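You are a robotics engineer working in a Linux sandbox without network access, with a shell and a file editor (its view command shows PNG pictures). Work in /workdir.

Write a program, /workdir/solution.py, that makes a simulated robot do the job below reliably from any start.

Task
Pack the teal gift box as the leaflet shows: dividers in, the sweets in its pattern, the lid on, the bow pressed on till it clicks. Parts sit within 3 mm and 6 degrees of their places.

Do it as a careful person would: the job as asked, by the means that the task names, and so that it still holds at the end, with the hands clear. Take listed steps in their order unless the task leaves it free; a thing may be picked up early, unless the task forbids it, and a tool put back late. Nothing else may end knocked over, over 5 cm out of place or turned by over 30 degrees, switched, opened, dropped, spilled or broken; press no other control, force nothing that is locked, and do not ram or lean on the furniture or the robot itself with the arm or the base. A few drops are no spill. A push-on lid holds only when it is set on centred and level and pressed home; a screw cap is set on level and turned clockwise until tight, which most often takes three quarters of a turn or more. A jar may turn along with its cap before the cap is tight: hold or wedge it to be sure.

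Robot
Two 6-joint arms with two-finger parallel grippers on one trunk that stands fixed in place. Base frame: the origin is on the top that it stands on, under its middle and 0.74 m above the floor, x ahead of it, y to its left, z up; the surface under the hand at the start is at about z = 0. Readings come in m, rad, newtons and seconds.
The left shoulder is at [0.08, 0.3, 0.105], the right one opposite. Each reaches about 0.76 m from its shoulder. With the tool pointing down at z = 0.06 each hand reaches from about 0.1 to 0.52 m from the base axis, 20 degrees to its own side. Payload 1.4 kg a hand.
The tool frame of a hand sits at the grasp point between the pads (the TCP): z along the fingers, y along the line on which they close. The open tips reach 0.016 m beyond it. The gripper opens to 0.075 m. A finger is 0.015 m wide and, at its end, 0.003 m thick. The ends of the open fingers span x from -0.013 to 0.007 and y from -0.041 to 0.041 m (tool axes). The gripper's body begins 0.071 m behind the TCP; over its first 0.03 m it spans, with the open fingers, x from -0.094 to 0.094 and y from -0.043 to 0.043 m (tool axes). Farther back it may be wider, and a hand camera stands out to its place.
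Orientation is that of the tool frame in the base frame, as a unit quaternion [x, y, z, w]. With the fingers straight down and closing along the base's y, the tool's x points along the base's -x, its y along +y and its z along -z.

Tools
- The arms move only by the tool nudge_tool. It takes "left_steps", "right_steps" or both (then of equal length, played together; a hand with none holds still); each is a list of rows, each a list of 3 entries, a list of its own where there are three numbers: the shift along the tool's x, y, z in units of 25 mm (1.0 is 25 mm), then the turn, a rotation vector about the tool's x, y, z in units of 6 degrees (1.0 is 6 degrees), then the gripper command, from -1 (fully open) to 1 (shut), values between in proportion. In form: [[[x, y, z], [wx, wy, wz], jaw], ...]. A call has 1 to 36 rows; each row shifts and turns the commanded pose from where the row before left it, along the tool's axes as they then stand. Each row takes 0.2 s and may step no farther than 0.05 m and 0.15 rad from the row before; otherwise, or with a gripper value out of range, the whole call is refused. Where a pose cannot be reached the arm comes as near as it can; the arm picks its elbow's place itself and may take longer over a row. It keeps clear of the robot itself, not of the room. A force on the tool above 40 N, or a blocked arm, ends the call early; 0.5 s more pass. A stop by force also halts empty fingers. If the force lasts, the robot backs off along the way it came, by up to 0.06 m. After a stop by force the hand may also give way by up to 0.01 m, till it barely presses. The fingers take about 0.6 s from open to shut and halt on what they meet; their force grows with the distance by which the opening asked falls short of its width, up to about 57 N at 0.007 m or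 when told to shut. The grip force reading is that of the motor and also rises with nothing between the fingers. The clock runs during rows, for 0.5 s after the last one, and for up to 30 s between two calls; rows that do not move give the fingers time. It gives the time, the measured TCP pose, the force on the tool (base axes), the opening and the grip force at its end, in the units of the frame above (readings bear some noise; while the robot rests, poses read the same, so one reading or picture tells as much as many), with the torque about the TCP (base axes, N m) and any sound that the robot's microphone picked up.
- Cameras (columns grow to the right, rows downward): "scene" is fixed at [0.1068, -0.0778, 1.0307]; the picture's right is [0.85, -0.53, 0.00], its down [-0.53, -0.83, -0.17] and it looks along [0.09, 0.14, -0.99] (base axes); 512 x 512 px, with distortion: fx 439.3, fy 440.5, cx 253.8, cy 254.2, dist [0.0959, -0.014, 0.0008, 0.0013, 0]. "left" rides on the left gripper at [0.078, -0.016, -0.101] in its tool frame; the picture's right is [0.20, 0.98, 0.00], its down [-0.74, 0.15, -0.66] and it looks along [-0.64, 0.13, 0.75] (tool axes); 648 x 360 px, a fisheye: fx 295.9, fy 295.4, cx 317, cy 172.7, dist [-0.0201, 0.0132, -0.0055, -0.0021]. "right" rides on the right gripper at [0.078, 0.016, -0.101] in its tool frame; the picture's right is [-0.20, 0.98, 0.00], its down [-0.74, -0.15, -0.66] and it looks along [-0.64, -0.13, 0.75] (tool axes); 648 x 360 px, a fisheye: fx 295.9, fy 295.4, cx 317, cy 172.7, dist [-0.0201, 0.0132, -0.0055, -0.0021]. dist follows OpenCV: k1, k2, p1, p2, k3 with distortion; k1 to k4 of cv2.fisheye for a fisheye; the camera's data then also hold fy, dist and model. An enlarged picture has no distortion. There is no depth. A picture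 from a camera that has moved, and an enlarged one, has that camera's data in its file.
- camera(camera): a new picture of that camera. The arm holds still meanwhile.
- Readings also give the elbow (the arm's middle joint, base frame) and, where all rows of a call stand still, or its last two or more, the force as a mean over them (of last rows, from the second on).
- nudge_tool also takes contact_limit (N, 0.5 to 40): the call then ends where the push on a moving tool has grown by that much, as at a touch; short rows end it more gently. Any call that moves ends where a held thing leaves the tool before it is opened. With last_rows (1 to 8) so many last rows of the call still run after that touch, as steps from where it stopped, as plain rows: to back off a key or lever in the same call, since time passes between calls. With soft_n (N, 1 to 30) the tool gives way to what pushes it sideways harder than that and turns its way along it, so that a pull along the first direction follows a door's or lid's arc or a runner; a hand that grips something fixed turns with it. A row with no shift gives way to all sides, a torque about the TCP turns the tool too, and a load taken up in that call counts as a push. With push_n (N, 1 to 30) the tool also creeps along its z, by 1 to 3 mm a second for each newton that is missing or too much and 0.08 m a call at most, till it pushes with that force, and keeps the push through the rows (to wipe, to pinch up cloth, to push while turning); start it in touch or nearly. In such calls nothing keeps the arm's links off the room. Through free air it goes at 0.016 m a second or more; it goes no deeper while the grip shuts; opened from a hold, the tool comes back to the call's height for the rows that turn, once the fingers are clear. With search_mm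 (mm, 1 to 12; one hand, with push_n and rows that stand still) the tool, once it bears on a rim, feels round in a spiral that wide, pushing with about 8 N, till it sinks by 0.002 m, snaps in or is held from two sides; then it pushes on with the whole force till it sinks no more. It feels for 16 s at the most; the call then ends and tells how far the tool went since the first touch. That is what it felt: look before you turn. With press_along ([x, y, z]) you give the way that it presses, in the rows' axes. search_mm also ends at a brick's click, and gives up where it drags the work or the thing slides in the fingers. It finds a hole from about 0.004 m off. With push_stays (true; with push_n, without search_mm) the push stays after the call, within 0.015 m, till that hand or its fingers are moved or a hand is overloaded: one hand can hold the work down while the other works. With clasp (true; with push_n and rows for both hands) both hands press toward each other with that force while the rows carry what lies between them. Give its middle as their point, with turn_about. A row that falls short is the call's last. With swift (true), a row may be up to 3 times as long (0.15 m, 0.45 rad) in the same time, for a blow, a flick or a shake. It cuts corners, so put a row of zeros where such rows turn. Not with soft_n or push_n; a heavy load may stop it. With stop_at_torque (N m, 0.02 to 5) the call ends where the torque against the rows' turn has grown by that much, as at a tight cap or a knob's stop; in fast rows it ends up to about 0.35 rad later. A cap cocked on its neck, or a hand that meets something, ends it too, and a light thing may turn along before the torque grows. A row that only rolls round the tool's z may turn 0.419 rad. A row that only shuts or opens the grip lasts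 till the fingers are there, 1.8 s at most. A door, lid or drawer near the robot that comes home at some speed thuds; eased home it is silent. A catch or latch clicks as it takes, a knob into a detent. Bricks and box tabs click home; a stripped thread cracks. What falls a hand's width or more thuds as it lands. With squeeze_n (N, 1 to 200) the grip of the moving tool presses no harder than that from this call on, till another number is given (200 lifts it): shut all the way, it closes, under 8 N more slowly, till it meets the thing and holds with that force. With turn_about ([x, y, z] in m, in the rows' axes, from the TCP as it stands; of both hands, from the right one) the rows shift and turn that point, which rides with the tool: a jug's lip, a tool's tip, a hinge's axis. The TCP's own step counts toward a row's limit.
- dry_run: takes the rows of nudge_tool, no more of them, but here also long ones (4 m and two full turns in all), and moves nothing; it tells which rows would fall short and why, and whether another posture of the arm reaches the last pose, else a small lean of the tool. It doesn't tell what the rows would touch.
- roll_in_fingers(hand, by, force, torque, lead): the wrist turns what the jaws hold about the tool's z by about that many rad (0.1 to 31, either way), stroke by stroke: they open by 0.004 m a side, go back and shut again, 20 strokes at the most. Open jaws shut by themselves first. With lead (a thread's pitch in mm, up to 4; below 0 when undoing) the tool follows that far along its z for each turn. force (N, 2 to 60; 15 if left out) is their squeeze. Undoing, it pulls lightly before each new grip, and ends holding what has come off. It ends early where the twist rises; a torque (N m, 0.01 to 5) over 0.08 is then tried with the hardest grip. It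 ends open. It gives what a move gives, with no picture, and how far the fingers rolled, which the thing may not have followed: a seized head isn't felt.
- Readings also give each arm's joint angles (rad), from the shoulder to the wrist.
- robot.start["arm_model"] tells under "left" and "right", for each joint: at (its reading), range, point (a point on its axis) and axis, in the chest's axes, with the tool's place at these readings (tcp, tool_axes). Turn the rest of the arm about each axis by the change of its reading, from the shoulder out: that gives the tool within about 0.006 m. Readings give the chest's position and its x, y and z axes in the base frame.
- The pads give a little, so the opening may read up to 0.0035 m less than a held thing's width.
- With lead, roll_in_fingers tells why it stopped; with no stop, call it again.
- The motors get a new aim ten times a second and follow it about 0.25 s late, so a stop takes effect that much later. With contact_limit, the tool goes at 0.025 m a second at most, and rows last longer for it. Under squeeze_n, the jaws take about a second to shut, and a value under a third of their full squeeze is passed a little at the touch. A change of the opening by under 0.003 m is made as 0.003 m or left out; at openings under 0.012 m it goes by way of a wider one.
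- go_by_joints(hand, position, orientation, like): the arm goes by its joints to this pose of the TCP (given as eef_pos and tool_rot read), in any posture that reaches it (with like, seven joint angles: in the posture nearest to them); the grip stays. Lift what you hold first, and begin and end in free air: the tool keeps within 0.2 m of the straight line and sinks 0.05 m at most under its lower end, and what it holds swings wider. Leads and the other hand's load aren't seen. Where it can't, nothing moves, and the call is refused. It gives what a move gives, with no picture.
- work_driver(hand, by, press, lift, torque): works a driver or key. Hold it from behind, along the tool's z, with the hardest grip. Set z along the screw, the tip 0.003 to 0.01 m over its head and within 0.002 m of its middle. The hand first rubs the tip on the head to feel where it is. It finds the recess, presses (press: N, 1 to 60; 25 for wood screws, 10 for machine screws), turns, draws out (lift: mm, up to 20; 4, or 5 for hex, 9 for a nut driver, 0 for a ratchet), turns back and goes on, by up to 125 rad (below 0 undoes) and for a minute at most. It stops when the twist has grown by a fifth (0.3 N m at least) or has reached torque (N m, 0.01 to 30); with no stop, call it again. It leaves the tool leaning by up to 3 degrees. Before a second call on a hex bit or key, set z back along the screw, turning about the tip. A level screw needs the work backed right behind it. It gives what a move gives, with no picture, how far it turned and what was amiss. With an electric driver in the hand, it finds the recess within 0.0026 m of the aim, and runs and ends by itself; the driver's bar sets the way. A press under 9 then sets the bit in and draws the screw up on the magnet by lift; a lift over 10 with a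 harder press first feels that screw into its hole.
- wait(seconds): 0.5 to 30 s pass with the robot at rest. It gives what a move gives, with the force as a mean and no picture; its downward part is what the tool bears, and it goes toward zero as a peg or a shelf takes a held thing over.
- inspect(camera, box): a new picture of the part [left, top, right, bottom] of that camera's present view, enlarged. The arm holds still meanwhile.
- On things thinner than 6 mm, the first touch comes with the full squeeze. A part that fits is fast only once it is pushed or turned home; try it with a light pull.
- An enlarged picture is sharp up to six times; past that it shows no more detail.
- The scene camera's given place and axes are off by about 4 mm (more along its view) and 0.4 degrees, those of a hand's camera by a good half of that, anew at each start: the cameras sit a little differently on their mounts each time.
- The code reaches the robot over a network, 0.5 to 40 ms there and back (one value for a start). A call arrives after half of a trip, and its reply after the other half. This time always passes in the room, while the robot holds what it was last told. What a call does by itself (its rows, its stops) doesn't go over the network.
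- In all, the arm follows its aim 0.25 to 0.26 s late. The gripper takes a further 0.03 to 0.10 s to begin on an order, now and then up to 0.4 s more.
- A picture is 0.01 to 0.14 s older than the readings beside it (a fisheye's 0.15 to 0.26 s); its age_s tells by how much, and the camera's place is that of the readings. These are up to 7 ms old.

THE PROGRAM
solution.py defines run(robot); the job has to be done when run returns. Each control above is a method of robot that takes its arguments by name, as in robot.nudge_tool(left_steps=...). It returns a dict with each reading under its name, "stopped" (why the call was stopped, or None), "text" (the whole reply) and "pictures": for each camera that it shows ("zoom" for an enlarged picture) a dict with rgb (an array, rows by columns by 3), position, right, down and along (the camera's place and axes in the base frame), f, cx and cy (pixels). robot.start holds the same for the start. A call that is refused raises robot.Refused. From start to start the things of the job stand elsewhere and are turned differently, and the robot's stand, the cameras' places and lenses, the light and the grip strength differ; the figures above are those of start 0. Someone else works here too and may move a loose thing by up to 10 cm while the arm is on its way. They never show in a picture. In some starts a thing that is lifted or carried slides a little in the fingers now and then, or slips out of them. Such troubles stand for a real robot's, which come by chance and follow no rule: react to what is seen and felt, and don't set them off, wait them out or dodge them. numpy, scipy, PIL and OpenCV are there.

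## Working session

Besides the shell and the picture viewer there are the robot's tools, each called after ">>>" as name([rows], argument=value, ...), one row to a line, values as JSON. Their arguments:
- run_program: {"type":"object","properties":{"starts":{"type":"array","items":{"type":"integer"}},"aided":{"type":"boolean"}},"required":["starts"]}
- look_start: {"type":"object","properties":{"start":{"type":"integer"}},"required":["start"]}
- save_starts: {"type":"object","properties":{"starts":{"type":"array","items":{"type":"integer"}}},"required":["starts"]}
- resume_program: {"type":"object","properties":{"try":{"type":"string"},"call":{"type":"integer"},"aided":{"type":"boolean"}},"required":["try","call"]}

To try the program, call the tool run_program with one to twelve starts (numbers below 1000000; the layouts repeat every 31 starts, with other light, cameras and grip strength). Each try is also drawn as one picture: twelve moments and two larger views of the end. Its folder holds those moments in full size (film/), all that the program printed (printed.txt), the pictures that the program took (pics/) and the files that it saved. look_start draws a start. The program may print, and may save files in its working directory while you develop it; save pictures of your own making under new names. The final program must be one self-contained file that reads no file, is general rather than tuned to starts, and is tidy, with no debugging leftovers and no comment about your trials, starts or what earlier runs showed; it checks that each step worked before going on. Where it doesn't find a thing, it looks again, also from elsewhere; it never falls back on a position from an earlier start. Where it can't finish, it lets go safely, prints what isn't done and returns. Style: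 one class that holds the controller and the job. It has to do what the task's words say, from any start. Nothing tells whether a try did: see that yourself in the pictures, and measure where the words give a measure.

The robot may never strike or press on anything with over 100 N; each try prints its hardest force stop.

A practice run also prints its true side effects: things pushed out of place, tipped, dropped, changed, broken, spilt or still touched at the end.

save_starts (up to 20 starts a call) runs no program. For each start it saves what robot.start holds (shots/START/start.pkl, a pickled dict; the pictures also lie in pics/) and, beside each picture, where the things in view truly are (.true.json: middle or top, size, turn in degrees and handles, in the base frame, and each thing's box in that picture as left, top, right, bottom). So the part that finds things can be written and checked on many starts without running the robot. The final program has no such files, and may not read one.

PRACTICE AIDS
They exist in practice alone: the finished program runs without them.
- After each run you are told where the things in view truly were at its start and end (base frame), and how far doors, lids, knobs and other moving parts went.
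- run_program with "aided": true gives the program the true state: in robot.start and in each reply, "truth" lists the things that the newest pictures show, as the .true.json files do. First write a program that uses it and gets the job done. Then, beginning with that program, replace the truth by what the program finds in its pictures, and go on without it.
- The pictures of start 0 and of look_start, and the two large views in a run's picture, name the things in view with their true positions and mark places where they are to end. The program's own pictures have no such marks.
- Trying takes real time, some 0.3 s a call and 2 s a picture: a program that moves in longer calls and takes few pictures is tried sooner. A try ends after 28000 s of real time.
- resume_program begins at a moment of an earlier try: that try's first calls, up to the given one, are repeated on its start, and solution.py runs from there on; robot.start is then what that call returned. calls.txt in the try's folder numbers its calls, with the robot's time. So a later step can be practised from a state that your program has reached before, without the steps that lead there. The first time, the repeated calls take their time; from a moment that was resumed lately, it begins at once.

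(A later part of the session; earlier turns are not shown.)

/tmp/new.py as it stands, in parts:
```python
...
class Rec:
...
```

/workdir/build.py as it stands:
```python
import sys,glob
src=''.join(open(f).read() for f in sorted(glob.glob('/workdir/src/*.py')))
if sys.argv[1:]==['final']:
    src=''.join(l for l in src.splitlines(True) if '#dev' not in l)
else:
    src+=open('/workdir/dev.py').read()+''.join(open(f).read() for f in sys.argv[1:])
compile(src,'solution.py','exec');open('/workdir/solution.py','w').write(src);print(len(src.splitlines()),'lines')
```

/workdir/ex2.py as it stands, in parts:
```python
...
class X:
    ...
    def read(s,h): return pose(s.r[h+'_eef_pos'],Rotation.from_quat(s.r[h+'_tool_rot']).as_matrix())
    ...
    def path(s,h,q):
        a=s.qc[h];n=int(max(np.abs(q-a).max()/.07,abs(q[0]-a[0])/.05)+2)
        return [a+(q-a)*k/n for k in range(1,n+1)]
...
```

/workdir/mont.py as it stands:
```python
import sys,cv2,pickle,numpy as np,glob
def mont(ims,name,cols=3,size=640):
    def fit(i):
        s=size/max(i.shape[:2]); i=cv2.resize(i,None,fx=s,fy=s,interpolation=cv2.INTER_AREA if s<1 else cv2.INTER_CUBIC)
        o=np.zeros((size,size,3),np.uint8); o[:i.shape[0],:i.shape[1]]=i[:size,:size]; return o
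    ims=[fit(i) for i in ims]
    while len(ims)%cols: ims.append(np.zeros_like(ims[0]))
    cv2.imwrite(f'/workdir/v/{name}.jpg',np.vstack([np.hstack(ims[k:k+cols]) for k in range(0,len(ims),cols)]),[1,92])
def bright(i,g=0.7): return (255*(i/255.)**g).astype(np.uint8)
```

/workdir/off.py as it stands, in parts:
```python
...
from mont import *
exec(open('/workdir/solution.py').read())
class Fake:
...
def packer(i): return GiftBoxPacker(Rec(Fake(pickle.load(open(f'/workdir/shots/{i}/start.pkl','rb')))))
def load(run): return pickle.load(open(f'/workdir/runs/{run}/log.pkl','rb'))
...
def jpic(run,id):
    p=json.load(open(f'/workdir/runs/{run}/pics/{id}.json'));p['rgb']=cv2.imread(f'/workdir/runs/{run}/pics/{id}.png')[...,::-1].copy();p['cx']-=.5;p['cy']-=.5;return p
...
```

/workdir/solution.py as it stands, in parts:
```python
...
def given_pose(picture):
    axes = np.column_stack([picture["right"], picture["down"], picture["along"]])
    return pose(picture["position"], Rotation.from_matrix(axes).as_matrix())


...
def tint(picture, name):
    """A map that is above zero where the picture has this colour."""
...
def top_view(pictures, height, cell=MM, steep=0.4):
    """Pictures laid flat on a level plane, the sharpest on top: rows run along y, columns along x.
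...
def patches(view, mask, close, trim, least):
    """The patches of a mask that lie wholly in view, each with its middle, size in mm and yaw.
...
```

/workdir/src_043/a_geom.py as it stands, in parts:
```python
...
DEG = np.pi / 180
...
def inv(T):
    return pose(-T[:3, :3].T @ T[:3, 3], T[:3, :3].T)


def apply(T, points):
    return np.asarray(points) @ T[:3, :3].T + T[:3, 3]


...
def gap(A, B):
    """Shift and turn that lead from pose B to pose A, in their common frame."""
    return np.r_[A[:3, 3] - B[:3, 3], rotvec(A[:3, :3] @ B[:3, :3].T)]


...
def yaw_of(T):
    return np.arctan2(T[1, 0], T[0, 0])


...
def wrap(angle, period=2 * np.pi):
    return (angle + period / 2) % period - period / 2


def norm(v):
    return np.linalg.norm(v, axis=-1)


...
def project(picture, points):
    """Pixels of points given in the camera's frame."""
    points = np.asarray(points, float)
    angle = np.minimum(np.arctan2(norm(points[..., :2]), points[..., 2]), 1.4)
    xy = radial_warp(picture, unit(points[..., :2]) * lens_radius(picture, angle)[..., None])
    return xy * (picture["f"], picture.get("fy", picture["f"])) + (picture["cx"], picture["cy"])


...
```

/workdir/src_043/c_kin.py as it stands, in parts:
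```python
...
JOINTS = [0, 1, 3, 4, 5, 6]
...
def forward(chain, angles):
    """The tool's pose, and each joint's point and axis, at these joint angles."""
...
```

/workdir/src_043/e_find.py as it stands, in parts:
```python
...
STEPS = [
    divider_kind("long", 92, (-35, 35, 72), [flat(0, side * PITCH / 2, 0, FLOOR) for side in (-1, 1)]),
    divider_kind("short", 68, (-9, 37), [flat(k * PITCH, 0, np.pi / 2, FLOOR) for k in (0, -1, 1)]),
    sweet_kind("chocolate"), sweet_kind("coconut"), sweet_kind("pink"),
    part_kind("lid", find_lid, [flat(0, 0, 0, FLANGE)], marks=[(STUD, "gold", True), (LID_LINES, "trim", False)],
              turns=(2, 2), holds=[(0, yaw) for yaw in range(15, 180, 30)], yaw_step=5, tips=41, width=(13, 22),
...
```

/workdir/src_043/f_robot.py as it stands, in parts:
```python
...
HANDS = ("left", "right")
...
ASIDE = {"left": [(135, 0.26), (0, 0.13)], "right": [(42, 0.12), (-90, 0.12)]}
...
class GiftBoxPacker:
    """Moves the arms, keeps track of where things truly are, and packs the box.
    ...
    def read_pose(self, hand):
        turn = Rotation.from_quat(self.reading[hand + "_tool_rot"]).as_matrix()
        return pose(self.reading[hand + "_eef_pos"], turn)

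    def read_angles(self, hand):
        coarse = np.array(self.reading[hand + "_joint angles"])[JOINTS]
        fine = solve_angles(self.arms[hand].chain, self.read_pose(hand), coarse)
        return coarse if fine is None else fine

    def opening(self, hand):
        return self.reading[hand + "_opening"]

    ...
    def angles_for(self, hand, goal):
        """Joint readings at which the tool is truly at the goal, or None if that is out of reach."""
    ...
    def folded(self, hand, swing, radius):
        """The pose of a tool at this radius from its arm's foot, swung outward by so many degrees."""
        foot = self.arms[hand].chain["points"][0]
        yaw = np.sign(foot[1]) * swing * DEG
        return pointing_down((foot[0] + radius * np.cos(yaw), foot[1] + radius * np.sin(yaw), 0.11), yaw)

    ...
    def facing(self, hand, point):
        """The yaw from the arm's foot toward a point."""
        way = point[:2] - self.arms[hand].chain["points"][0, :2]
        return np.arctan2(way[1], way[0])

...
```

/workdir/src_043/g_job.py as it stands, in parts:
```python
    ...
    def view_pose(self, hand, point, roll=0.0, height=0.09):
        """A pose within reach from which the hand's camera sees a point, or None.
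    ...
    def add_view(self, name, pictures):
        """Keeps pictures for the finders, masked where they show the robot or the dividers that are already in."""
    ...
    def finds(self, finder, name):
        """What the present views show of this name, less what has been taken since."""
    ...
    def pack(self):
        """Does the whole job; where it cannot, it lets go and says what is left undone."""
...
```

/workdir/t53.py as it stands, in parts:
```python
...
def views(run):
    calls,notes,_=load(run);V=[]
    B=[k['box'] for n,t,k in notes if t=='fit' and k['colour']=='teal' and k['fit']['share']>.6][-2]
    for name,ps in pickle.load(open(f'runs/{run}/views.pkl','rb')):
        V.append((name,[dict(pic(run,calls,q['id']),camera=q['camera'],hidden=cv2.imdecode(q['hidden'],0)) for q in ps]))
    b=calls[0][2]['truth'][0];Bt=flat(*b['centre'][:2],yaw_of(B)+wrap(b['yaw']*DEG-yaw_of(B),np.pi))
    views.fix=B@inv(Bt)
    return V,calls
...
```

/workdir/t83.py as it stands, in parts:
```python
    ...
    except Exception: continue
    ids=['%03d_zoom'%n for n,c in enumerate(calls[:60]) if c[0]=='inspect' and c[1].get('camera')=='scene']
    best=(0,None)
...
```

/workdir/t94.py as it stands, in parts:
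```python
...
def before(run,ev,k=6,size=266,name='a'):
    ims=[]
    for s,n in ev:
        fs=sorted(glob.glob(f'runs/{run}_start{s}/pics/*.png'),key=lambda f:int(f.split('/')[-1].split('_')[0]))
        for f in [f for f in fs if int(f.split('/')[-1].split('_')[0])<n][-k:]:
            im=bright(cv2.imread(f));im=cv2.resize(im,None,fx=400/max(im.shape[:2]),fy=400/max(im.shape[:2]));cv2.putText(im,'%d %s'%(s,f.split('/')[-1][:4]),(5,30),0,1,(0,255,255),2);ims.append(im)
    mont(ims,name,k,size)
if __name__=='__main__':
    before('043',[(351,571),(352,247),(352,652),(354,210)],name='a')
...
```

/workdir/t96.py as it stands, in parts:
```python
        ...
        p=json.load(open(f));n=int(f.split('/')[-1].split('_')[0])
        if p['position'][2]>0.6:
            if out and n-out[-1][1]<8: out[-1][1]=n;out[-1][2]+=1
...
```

View /workdir/runs/044_start371/film.png

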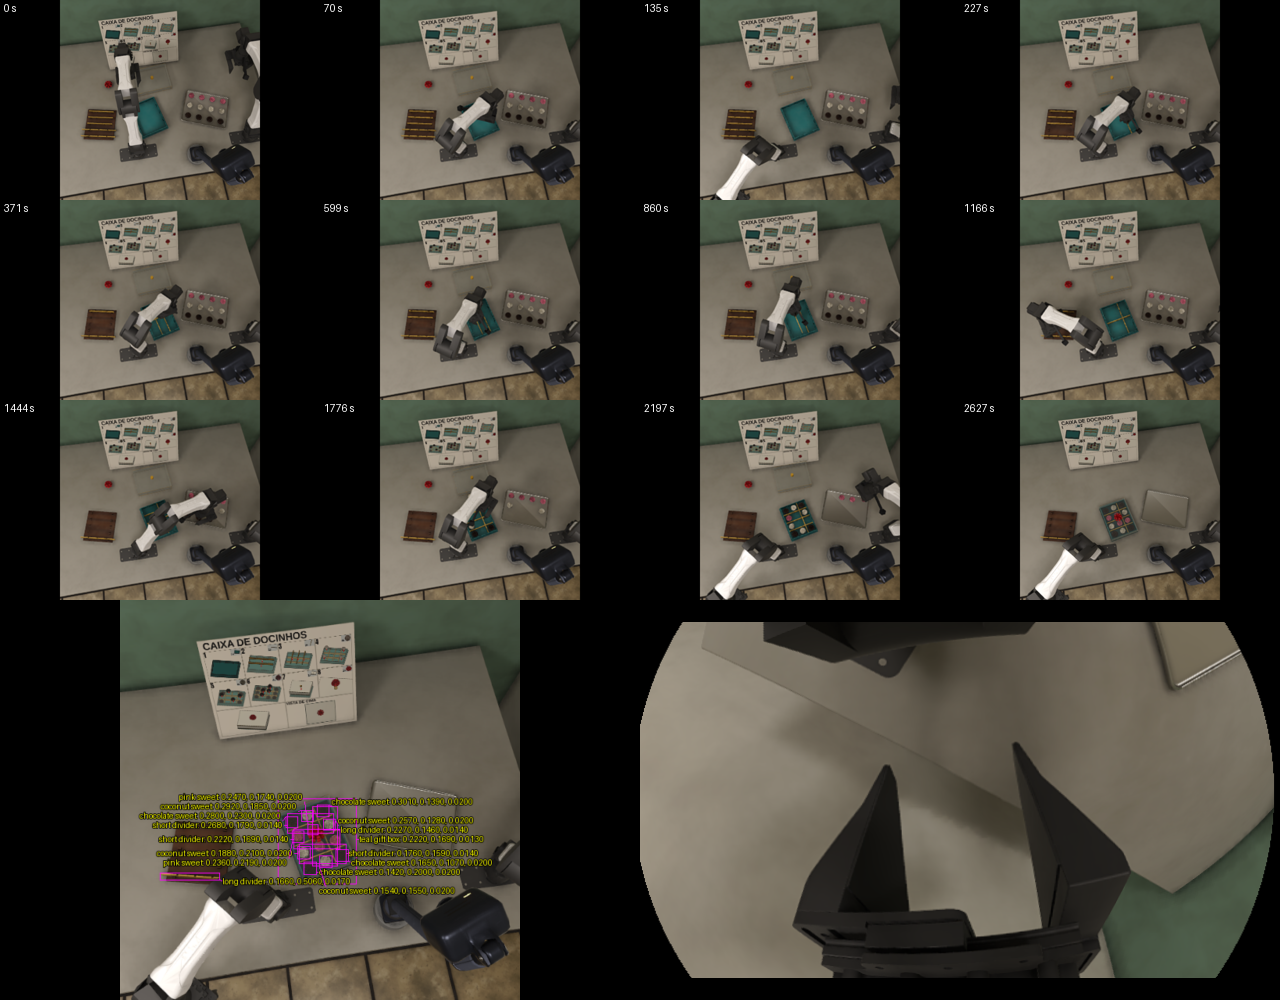

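```bash
cd /workdir && cat > t97.py <<'E'
from mont import *
import cv2,glob,json,sys
def seq(run,s,lo,hi,name,cols=8,size=200,step=1,kinds=('zoom',)):
    fs=sorted(glob.glob(f'runs/{run}_start{s}/pics/*.png'),key=lambda f:int(f.split('/')[-1].split('_')[0]));ims=[]
    for f in fs:
        n=int(f.split('/')[-1].split('_')[0])
        if lo<=n<hi and f.split('_')[-1][:-4] in kinds and json.load(open(f[:-3]+'json'))['position'][2]<.6:
            im=cv2.resize(bright(cv2.imread(f)),(400,400));cv2.putText(im,str(n),(5,40),0,1.4,(0,255,255),3);ims.append(im)
    print(len(ims));mont(ims[::step],name,cols,size)
if __name__=='__main__':
    seq('044',371,110,350,'a');seq('044',371,350,603,'b')
E
python t97.py
```

```text
44
43
```

View /workdir/v/a.jpg

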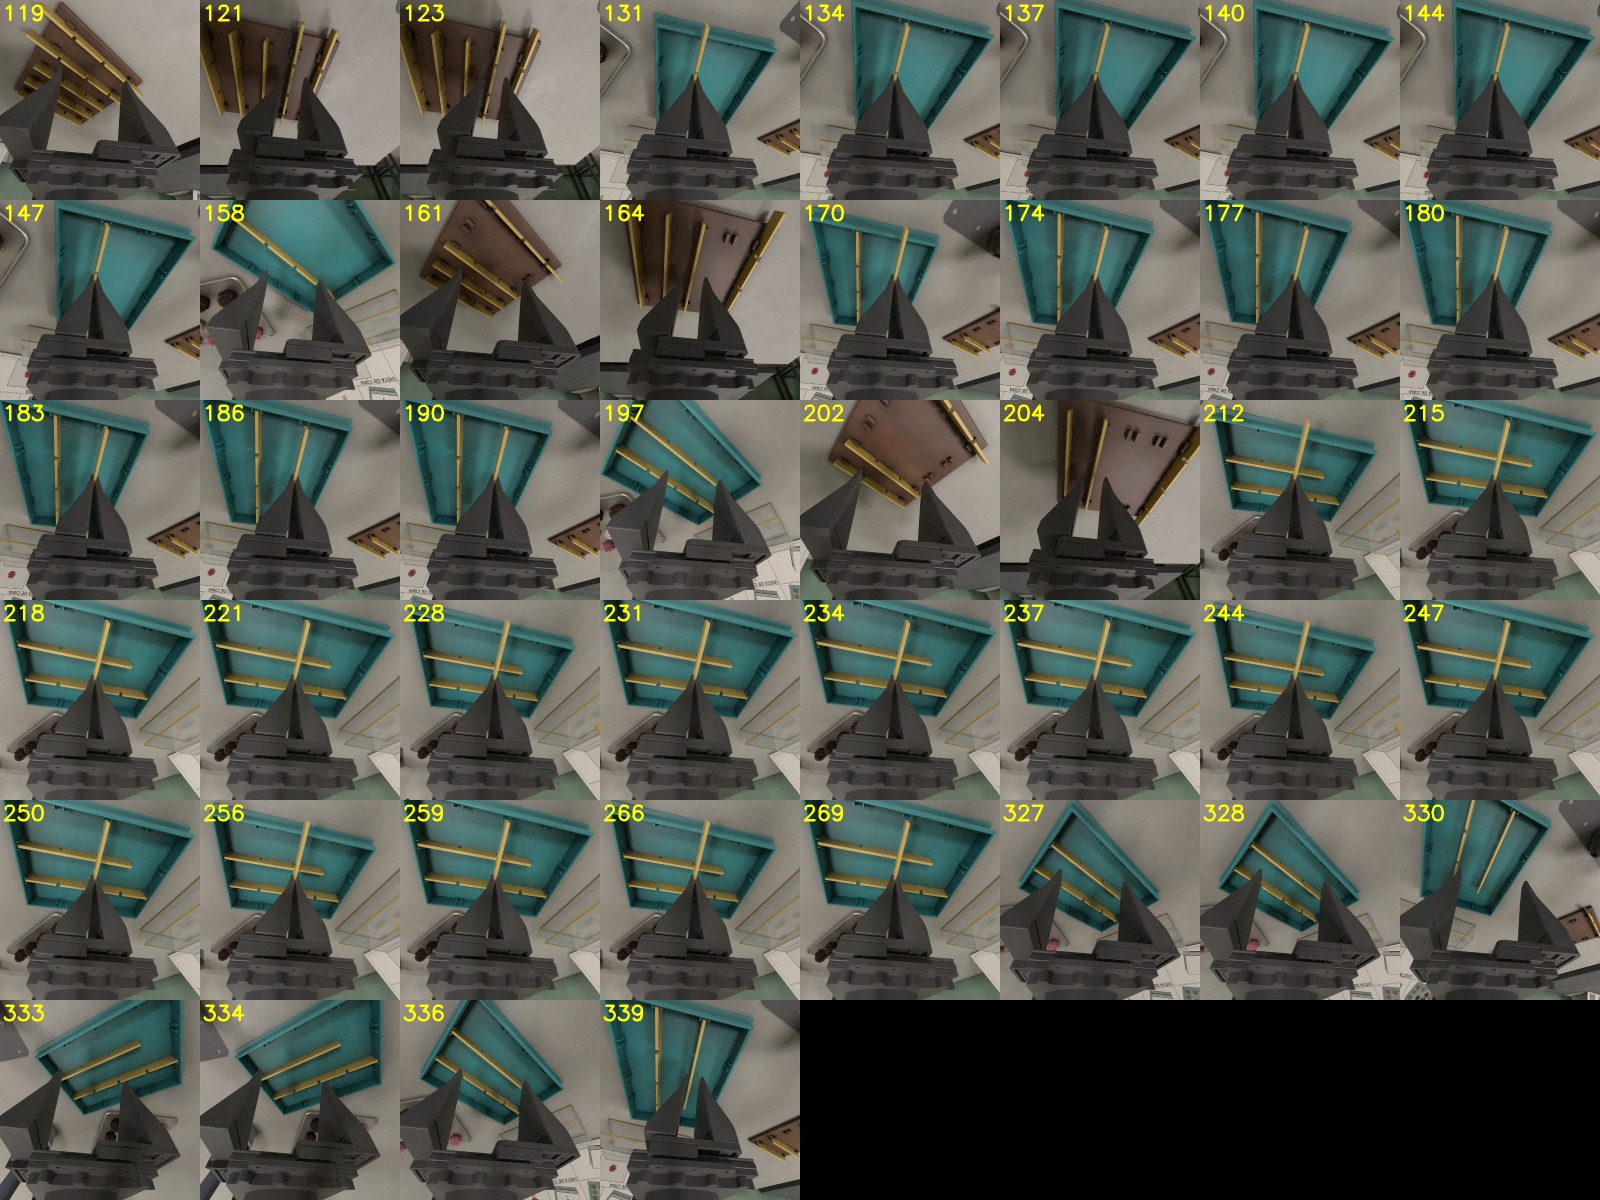

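View /workdir/v/b.jpg

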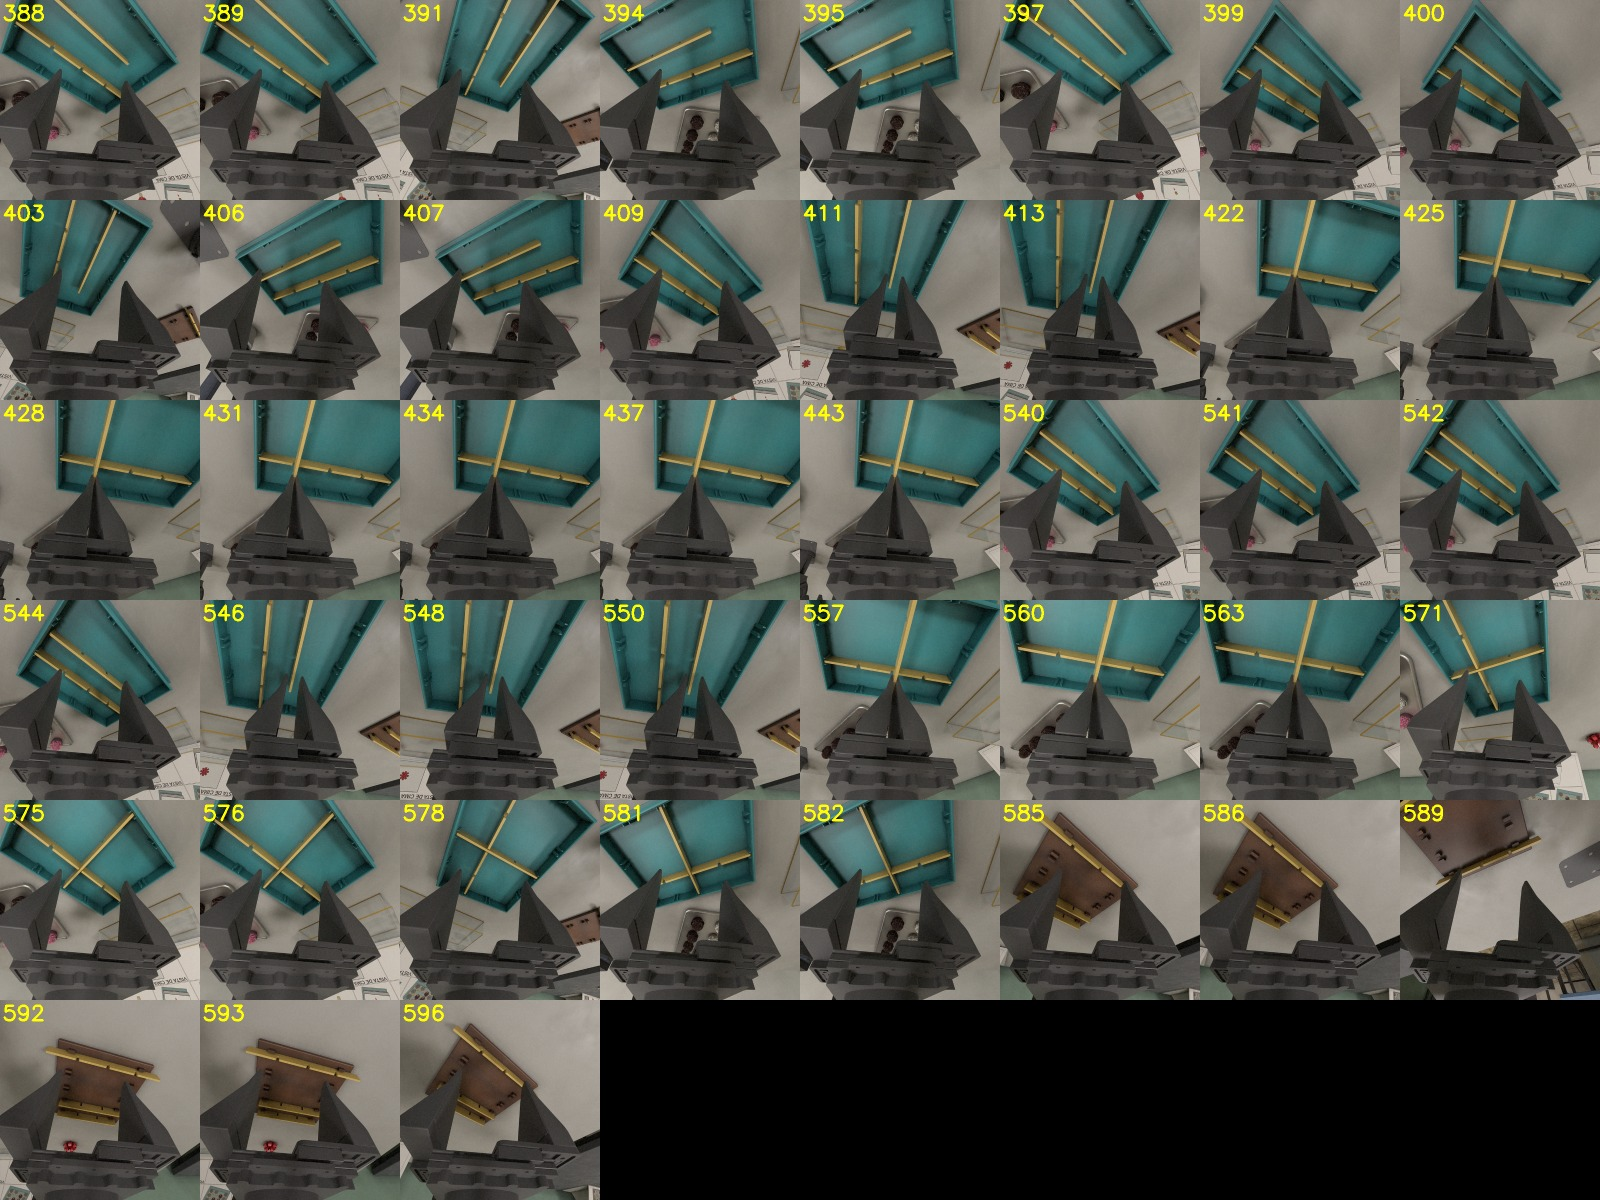

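```bash
cd /workdir && python build.py >/dev/null && cp solution.py devsol.py && cp final_043.py solution.py && sed -i 's#/workdir/solution.py#/workdir/devsol.py#' off.py && cat > t98.py <<'E'
exec(open('off.py').read())
import os
P=[]
for n in range(99,116):
    id='%03d_zoom'%n
    if os.path.exists(f'runs/044_start371/pics/{id}.json'):
        p=jpic('044_start371',id)
        if p['position'][2]>.6: p['camera']=given_pose(p);p['hidden']=np.zeros(p['rgb'].shape[:2],np.uint8);p['n']=n;P.append(p)
print([p['n'] for p in P]);ims=[]
for Q in (P[:6],P[8:],P[:6]+P[8:]):
    v=top_view(Q,0.019);m=tint(v,'gold')>0
    print([(np.round(p.middle*1e3).tolist(),round(p.length),round(p.width),int(p.area)) for p in patches(v,m,3,0,300)])
    im=bright(v['rgb'][...,::-1].copy());im2=im.copy();im2[m]=(0,0,255);ims+=[im[960:1260,80:380],im2[960:1260,80:380]]
mont(ims,'a',6,260)
E
python t98.py
```

```text
[99, 100, 101, 102, 103, 104, 105, 106, 109, 110, 111, 112, 113, 114, 115]
[([484.0, 168.0], 24, 17, 359), ([213.0, 498.0], 184, 8, 1306), ([316.0, 478.0], 140, 10, 1299), ([282.0, 484.0], 139, 9, 1211), ([179.0, 507.0], 178, 8, 1213), ([248.0, 491.0], 141, 9, 1146)]
[([484.0, 168.0], 23, 17, 357), ([213.0, 498.0], 183, 9, 1358), ([316.0, 478.0], 140, 10, 1297), ([178.0, 504.0], 185, 9, 1306), ([282.0, 484.0], 139, 9, 1220), ([248.0, 492.0], 140, 9, 1158)]
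[([484.0, 168.0], 24, 17, 359), ([213.0, 498.0], 184, 8, 1306), ([316.0, 478.0], 140, 10, 1299), ([282.0, 484.0], 139, 9, 1211), ([179.0, 507.0], 178, 8, 1213), ([248.0, 491.0], 141, 9, 1146)]
```

View /workdir/v/a.jpg

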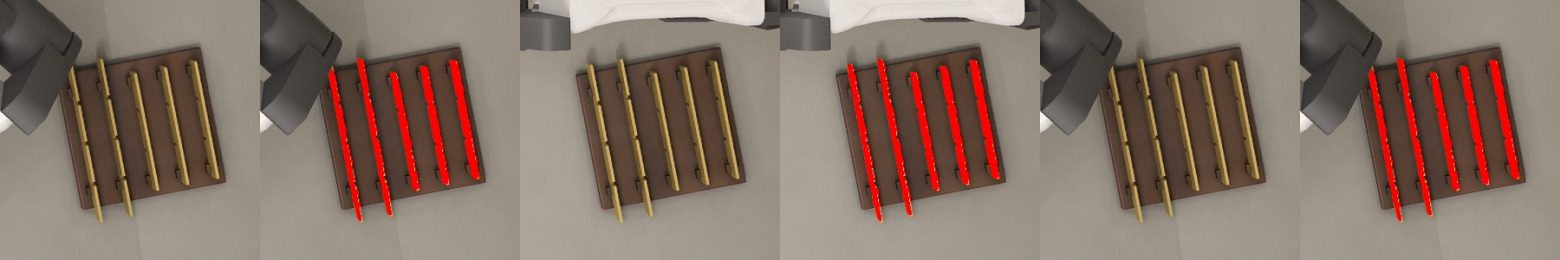

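```bash
cd /workdir && cat > t99.py <<'E'
exec(open('off.py').read())
ims=[]
for n in (119,121,158,161,164,585):
    p=jpic('044_start371','%03d_zoom'%n);C=given_pose(p);im=bright(p['rgb'][...,::-1].copy())
    print(n,np.round(C[:3,3]*1e3),np.round(C[:3,2],2),p['rgb'].shape)
    for k,(x,y) in enumerate([(177,503),(211,496),(245,489)]):
        u=project(p,apply(inv(C),np.array([x,y,17])*1e-3));cv2.putText(im,str(k+1),tuple(u.astype(int).tolist()),0,.8,(0,0,255),2)
    ims.append(im)
mont(ims,'a',3,500)
E
python t99.py; sed -n 108,160p runs/044_start371/calls.txt | awk '{printf "%s:%s:%s ",$1,$2,substr($4,1,3)}'; ls runs/044_start371/pics | sed -n '100,190p' | grep png | tr '\n' ' '
```

```text
119 [111. 464. 170.] [ 0.6  0.3 -0.7] (648, 648, 3)
121 [196. 388. 149.] [-0.   0.7 -0.7] (648, 648, 3)
158 [160. 176. 167.] [ 0.6 -0.4 -0.7] (648, 648, 3)
161 [151. 456. 172.] [ 0.6  0.4 -0.7] (648, 648, 3)
164 [236. 403. 150.] [ 0.   0.7 -0.7] (648, 648, 3)
585 [104. 458. 171.] [ 0.6  0.4 -0.7] (648, 648, 3)
108:227.2:cam 109:230.6:nud 110:230.6:ins 111:230.6:cam 112:233.8:nud 113:233.8:ins 114:233.8:cam 115:237.2:nud 116:237.3:ins 117:237.3:cam 118:240.7:nud 119:240.7:ins 120:240.7:cam 121:244.1:nud 122:244.1:ins 123:244.1:cam 124:246.7:nud 125:247.6:nud 126:248.6:nud 127:249.5:nud 128:250.2:nud 129:251.1:nud 130:253.2:nud 131:259.8:nud 132:259.8:ins 133:259.8:cam 134:268.0:nud 135:268.0:ins 136:275.1:nud 137:275.1:ins 138:276.9:nud 139:277.6:nud 140:278.7:nud 141:280.8:nud 142:288.0:nud 143:288.0:ins 144:288.0:cam 145:291.4:nud 146:291.4:ins 147:291.5:cam 148:295.0:nud 149:295.0:ins 150:295.0:cam 151:298.4:nud 152:298.4:ins 153:298.5:cam 154:301.8:nud 155:301.9:ins 156:301.9:cam 157:305.3:nud 158:305.3:ins 159:305.3:cam 160:308.7:nud 094_zoom.png 095_left.png 099_zoom.png 1002_zoom.png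 1003_left.png 1004_left.png 1007_zoom.png 1009_zoom.png 100_zoom.png 1016_zoom.png 1017_left.png 1018_zoom.png 101_zoom.png 1020_zoom.png 1021_left.png 1022_zoom.png 1024_zoom.png 1025_left.png 1026_zoom.png 102_zoom.png 1035_zoom.png 1036_left.png 1037_zoom.png 1039_zoom.png 103_zoom.png 1040_left.png 1041_left.png 1043_zoom.png 1044_zoom.png 1046_zoom.png 1049_zoom.png 104_zoom.png 1050_zoom.png 1052_zoom.png 1054_zoom.png 1059_zoom.png 105_zoom.png 1060_left.png 1061_left.png 1065_zoom.png 1066_zoom.png 1067_zoom.png 1068_zoom.png 1069_zoom.png 106_zoom.png 1070_zoom.png 
```

View /workdir/v/a.jpg

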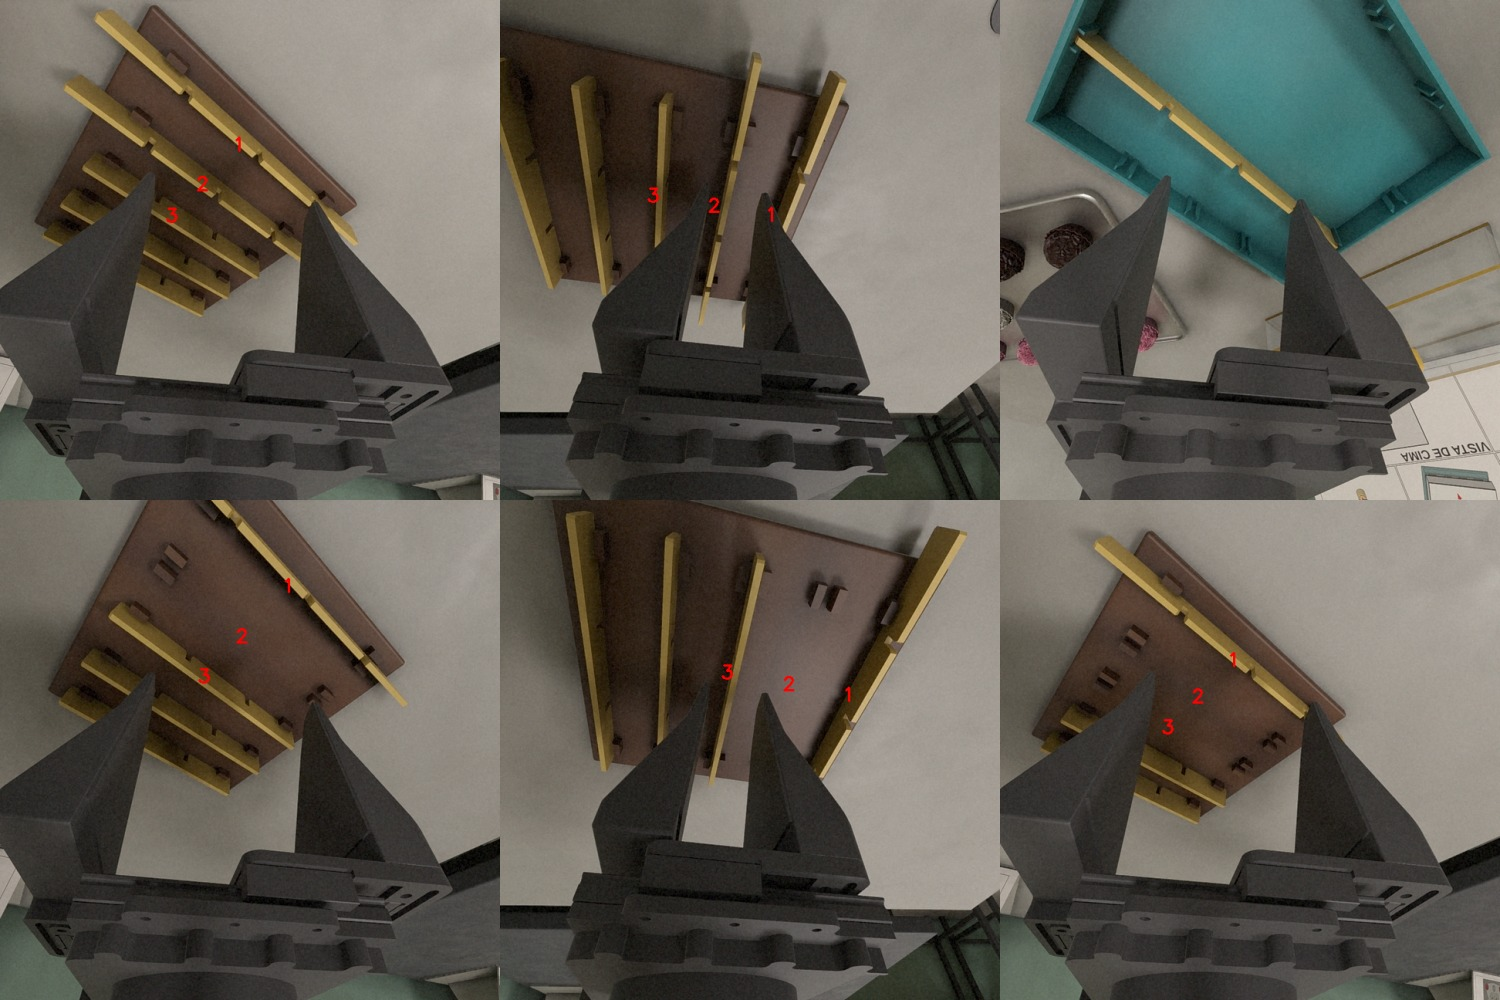

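>>> save_starts(starts=[371])

```text
shots/371: start.pkl, pics/000_scene.true.json, pics/000_right.true.json, pics/000_left.true.json
```

```bash
cd /workdir && cat > t100.py <<'E'
exec(open('off.py').read())
import os
k=packer(371);P=[]
for st,ns in ((0,range(99,106)),(1,range(109,116))):
    A={h:k.angles_for(h,k.folded(h,*ASIDE[h][st])) for h in HANDS};k.read_angles=lambda h:A[h]
    k.add_view('scene',[jpic('044_start371','%03d_zoom'%n) for n in ns])
    print(st,[np.round(T[:2,3]*1e3).tolist() for T in k.finds(find_dividers,'long')])
    v=top_view(k.views[-1].pictures,0.019);m=tint(v,'gold')>0
    print([(np.round(p.middle*1e3).tolist(),round(p.length),round(p.width),int(p.area)) for p in patches(v,m,3,0,300)])
    im=bright(v['rgb'][...,::-1].copy());im2=im.copy();im2[m]=(0,0,255);im2[~v['seen']]=(255,0,0);P+=[im[900:1260,40:400],im2[900:1260,40:400]]
mont(P,'a',4,360)
E
python t100.py
```

```text
0 [[213.0, 498.0]]
[([484.0, 168.0], 24, 17, 359), ([213.0, 498.0], 184, 8, 1306), ([316.0, 478.0], 140, 10, 1299), ([282.0, 484.0], 139, 9, 1211), ([248.0, 491.0], 141, 9, 1146)]
1 [[213.0, 498.0], [178.0, 504.0]]
[([484.0, 168.0], 24, 17, 359), ([213.0, 498.0], 184, 8, 1306), ([316.0, 478.0], 140, 10, 1299), ([178.0, 504.0], 185, 8, 1255), ([282.0, 484.0], 139, 9, 1211), ([248.0, 491.0], 141, 9, 1146)]
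```

View /workdir/v/a.jpg

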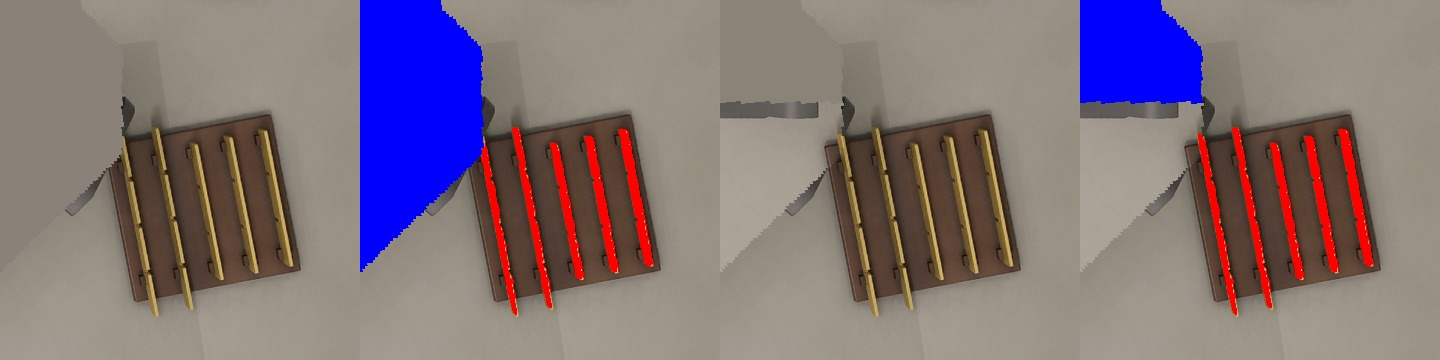

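```bash
cd /workdir && cat > rp.py <<'E'
exec(open('off.py').read())
import os
class Done(BaseException): pass
class Replay:
    class Refused(Exception): pass
    def __init__(s,run,start,upto):
        s.start=pickle.load(open(f'shots/{start}/start.pkl','rb'));s.run=f'{run}_start{start}';s.upto=upto
        s.ids=sorted((f.split('/')[-1][:-4] for f in glob.glob(f'runs/{s.run}/pics/*.png')),key=lambda f:int(f.split('_')[0]))[3:]
        s.r={a:b for a,b in s.start.items() if a!='pictures'}
    def peek(s): return json.load(open(f'runs/{s.run}/pics/{s.ids[0]}.json'))
    def nudge_tool(s,**k):
        r=dict(s.r,stopped=None,text='');p=s.peek()
        for h in HANDS:
            if h+'_steps' in k:
                arm=s.k.arms[h];T=arm.command;U=given_pose(p)@inv(arm.mount)
                if p['position'][2]<.6 and norm(gap(T,U)[:3])<.03 and norm(gap(T,U)[3:])<.3: T=U
                r[h+'_eef_pos']=T[:3,3];r[h+'_tool_rot']=Rotation.from_matrix(T[:3,:3]).as_quat()
                a=np.array(r[h+'_joint angles'],float);a[JOINTS]=arm.aim;r[h+'_joint angles']=a
                r[h+'_opening']=max((1-arm.jaw)/2*.075,.002)
        s.r=r;return r
    def get(s,key):
        id=s.ids.pop(0)
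        if int(id.split('_')[0])>s.upto: raise Done
        p=jpic(s.run,id);p['cx']+=.5;p['cy']+=.5;LOG.append('   pic '+id)
        for a in('position','right','down','along'): p[a]=np.array(p[a])
        return dict(s.r,pictures={key:p})
    def camera(s,camera): return s.get(camera)
    def inspect(s,camera,box): return s.get('zoom')
def replay(run,start,upto):
    r=Replay(run,start,upto);r.k=k=GiftBoxPacker(Rec(r))
    try: k.pack()
    except Done: pass
    return k
if __name__=='__main__':
    k=replay('044',371,123)
    print('\n'.join(re.sub(r' +',' ',re.sub(r' sd .*','',l))[:130] for l in LOG if 'pic' not in l))
    print(k.state[:30].reshape(5,6)*1e3,k.state[60:66]*1e3)
E
time python rp.py
```

```text
0 t0 search name=box looks=0 found=[]
9 t0 search name=box looks=1 found=[[244.0, 222.0]]
10 t0 fit teal 010_zoom share 1.00 n 290 d [ 1.1 -0.4 4.2] [-0.1 -0.1 0.3]
13 t0 fit dark 013_zoom share 0.86 n 101 d [-3. -1.2 -0.8] [-0. -0.6 0. ]
14 t0 displaced slot=box share=0.631
14 t0 fit teal 014_right share 0.74 n 214 d [ 16. -39.1 -34.8] [-3.2 0.8 -3.7]
16 t0 fit dark 016_zoom share 0.64 n 87 d [0.2 0.1 0.2] [-0.1 -0.1 -0.1]
17 t0 fit teal 017_right share 0.39 n 132 d [-1.3 -9.6 -0.4] [0.2 1.6 2.1]
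19 t0 fit dark 019_zoom share 0.58 n 73 d [ 0.1 0.1 -0.1] [-0.1 -0.1 -0. ]
20 t0 fit teal 020_right share 0.14 n 59 d [ 0.9 8.3 13.1] [4.9 1.3 1.6]
25 t0 fit dark 025_zoom share 0.77 n 105 d [ 1.6 -1.3 1.2] [ 0. -0.4 -0.1]
26 t0 fit teal 026_left share 0.62 n 148 d [ 14.9 -44.7 -3.2] [-4.9 -1.5 0.1]
28 t0 fit dark 028_zoom share 0.72 n 86 d [ 0.1 -0.1 -0. ] [ 0. -0.1 -0. ]
29 t0 displaced slot=box share=0.201
29 t0 fit teal 029_left share 0.96 n 338 d [ 5.7 -11.6 4. ] [-0.9 -1. 8.7]
32 t0 fit dark 032_zoom share 0.63 n 77 d [ 0. -0. -0.1] [-0. -0.1 -0. ]
33 t0 fit teal 033_left share 0.85 n 263 d [ 0.9 -2.2 -0.6] [-0. 0.3 3. ]
33 t0 search name=box looks=0 found=[]
42 t0 search name=box looks=1 found=[[226.0, 153.0]]
43 t0 fit teal 043_zoom share 1.00 n 288 d [ 1.5 -1.2 -0.4] [-0.1 -0.1 -0.3]
43 t0 calibrated sighted=4 shift=[-34. -53.2 -0.3 0.2 -0. -0.3]
43 t0 search name=box looks=0 found=[]
51 t0 search name=box looks=1 found=[[226.0, 162.0]]
52 t0 fit teal 052_zoom share 1.00 n 288 d [ 0.5 -0.4 3.6] [ 0. -0.2 -0. ]
55 t0 fit dark 055_zoom share 0.83 n 98 d [-3. -1.2 -0.8] [ 0. -0.5 0. ]
56 t0 fit teal 056_right share 0.98 n 377 d [ 3.6 -17.5 2.6] [-2.1 2.3 -1.9]
58 t0 fit dark 058_zoom share 0.77 n 104 d [0.2 0.1 0.1] [-0.1 -0. -0. ]
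59 t0 fit teal 059_right share 0.97 n 315 d [ 1.3 -0.9 1.9] [ 0.1 -0.2 0.4]
62 t0 fit dark 062_zoom share 0.62 n 78 d [ 0.1 0. -0. ] [-0. -0. -0.]
63 t0 fit teal 063_right share 0.90 n 288 d [-0.6 -3.2 -1.5] [-0.9 0.2 0.1]
68 t0 fit dark 068_zoom share 0.71 n 98 d [ 1.6 -1.1 1.8] [ 0. -0.1 0. ]
69 t0 fit teal 069_left share 0.98 n 327 d [-7.7 -8.7 1. ] [-1.4 -1.4 -0.7]
71 t0 fit dark 071_zoom share 0.66 n 80 d [ 0.1 -0.2 0.1] [ 0.1 -0. 0. ]
72 t0 fit teal 072_left share 0.96 n 346 d [-0.4 -3.8 0.9] [-0.9 -0.4 0.2]
75 t0 fit dark 075_zoom share 0.62 n 76 d [ 0.1 -0.1 -0.2] [ 0. -0. -0.]
76 t0 fit teal 076_left share 0.85 n 264 d [-0.6 2.7 -0.2] [0.4 0.2 0.1]
76 t0 search name=box looks=0 found=[]
85 t0 search name=box looks=1 found=[[220.0, 165.0]]
86 t0 fit teal 086_zoom share 1.00 n 288 d [ 3.8 -1.7 -0. ] [-0. -0. 0.6]
86 t0 calibrated sighted=6 shift=[ 0. 0. -0.1 0. -0. -0. ]
86 t0 search name=long looks=1 found=[[206.0, 499.0]]
94 t0 search name=long looks=2 found=[[206.0, 499.0], [171.0, 506.0]]
94 t0 search name=long looks=2 found=[[206.0, 499.0], [171.0, 506.0]]
94 t0 plan kind=long hand=left cost=0.152 grasp=[-35. 0. 22.8] [ 0. 180. 0.] source=[171.2 505.9 8. ] [ 0. 0. 79.3] index=[ 0. -23
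97 t0 fit gold 097_zoom share 0.95 n 198 d [ 4.6 13.2 2.3] [ 2.1 -1. 0.4]
99 t0 fit gold 099_zoom share 0.95 n 125 d [ 0.2 -1.6 0.3] [0. 0. 0.3]
99 t0 settle miss=[ 1.8 -0.1 0.2 -0. -0. 0.3] error=2.336
101 t0 fit gold 101_zoom share 0.91 n 122 d [-0.3 0.6 -0.3] [0.1 0. 0.4]
101 t0 settle miss=[-0.4 -0.2 -0.2 -0. 0.1 0.3] error=0.97
102 t0 creep miss=[1.3 0.9 3.6]
103 t0 down miss=[1.3 0.9 3.6] part=[164.4 510. 8. ] [ 0.3 0.1 79.9] F=[0.5, 0.8, 0.5]
104 t0 grip opening=2.0 F=0.1 held=[-1.1 0. -3.6] [ 0. -0.5 0. ]
[[-32.2  15.4   3.6  22.9 -15.  -13.7]
 [  0.    5.7   3.8  31.1   2.9  -0.2]
 [  0.8   0.2   0.1  -0.2  -9.9   0. ]
 [  0.4   0.1  -0.1  -2.2  -4.4  -3.6]
 [  1.    2.8  -0.1   1.5  -0.2   1.2]] [ 0.  -0.   2.2 -3.6 -1.4 -9.3]
real	0m13.971s
user	0m21.558s
sys	0m0.374s
```

```bash
cd /workdir && sed -i "s|^                if p\['position'\]\[2\]<.6 and|                if p['position'][2]<.6 and norm(gap(T,U)[:3])<.1: LOG.append('   cmd-vs-real %s %s %s'%(s.ids[0],gap(U,T)[:3]*1e3,gap(U,T)[3:]/DEG))\n&|" rp.py && cat > t101.py <<'E'
__name__='x';exec(open('rp.py').read())
k=replay('044',371,121)
print('\n'.join(re.sub(r' +',' ',re.sub(r' sd .*','',l))[:130] for l in LOG if 'cmd' in l or 'plan' in l))
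k.kind=STEPS[0]
for T in k.finds(find_dividers,'long')+k.finds(find_dividers,'short')+k.homes:
    across = wrap(yaw_of(T) + np.pi / 2 - k.facing('left', T[:3, 3]), np.pi);roll = across - np.clip(across, -30 * DEG, 30 * DEG)
    G=k.view_pose('left',T[:3,3],roll,T[2,3]+.063);C=forward(k.arms['left'].chain,k.angles_for('left',G))[0]@k.arms['left'].mount
    print(T[:3,3]*1e3,'cam',C[:3,3]*1e3,C[:3,2].round(2).tolist())
for n in (119,161,202,585): C=given_pose(jpic('044_start371','%d_zoom'%n));print(n,C[:3,3]*1e3,C[:3,2].round(2).tolist())
E
python t101.py
```

```text
 cmd-vs-real 016_zoom [-0.8 -0.5 -6.2] [-0.5 0.3 0. ]
 cmd-vs-real 016_zoom [-0.8 -0.5 -6.2] [-0.5 0.3 0. ]
 cmd-vs-real 020_zoom [ 8.1 10.7 0.7] [ 0.8 -0.4 -0.2]
 cmd-vs-real 024_zoom [ 9. 9.3 -9.6] [-0.2 -0.2 -0.5]
 cmd-vs-real 032_zoom [0.5 8. 0. ] [-0. 0.2 2.6]
 cmd-vs-real 032_zoom [0.5 8. 0. ] [-0. 0.2 2.6]
 cmd-vs-real 036_zoom [-40.7 -10.5 3.7] [ 4. 0.1 -8.4]
 cmd-vs-real 041_zoom [-48.3 -10.6 1.1] [ 3.9 1.2 -11.2]
 cmd-vs-real 041_zoom [-48.3 -10.6 1.1] [ 3.9 1.2 -11.2]
 cmd-vs-real 068_zoom [-0.5 -3. -2.3] [-0.3 0.4 -0. ]
 cmd-vs-real 068_zoom [-0.5 -3. -2.3] [-0.3 0.4 -0. ]
 cmd-vs-real 072_zoom [ 0.2 0.9 -0.7] [-0. -0.1 0.1]
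 cmd-vs-real 077_zoom [ 0.7 -1.4 -3.2] [-0.3 -0. -0.1]
 cmd-vs-real 077_zoom [ 0.7 -1.4 -3.2] [-0.3 -0. -0.1]
 cmd-vs-real 085_zoom [-0.1 0.5 -0. ] [-0.1 -0. 0.1]
 cmd-vs-real 085_zoom [-0.1 0.5 -0. ] [-0.1 -0. 0.1]
 cmd-vs-real 089_zoom [-0.5 -1.4 1.1] [-0.2 -0.2 0.4]
 cmd-vs-real 094_zoom [-0. 1.4 0.2] [0.2 0.1 0.1]
 cmd-vs-real 094_zoom [-0. 1.4 0.2] [0.2 0.1 0.1]
94 t0 plan kind=long hand=left cost=0.152 grasp=[-35. 0. 22.8] [ 0. 180. 0.] source=[171.2 505.9 8. ] [ 0. 0. 79.3] index=[ 0. -23
 cmd-vs-real 119_zoom [ 1.4 -0.6 -0.7] [-0.1 0.1 0.3]
 cmd-vs-real 121_zoom [31.7 -6.7 -0.4] [-0.1 -0.4 -0.1]
 cmd-vs-real 123_zoom [32.5 -7.4 0.6] [-0. -0.3 -0.6]
[205.6 499.4   8. ] cam [144.1 455.7 172.5] [0.57, 0.36, -0.73]
[308.8 480.9   8. ] cam [247.4 433.4 171.8] [0.58, 0.36, -0.73]
[274.4 486.3   8. ] cam [212.9 440.2 172. ] [0.58, 0.36, -0.73]
[240.  493.1   8. ] cam [178.5 448.4 172.2] [0.58, 0.36, -0.73]
[205.6 499.4   8. ] cam [144.1 455.7 172.5] [0.57, 0.36, -0.73]
[171.2 505.9   8. ] cam [109.3 463.8 173. ] [0.57, 0.36, -0.74]
119 [111.2 463.5 170.5] [0.58, 0.35, -0.74]
161 [150.9 455.6 172.4] [0.57, 0.36, -0.74]
202 [188.4 447.7 171.9] [0.58, 0.36, -0.73]
585 [104.2 458.1 171.3] [0.56, 0.37, -0.74]
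```

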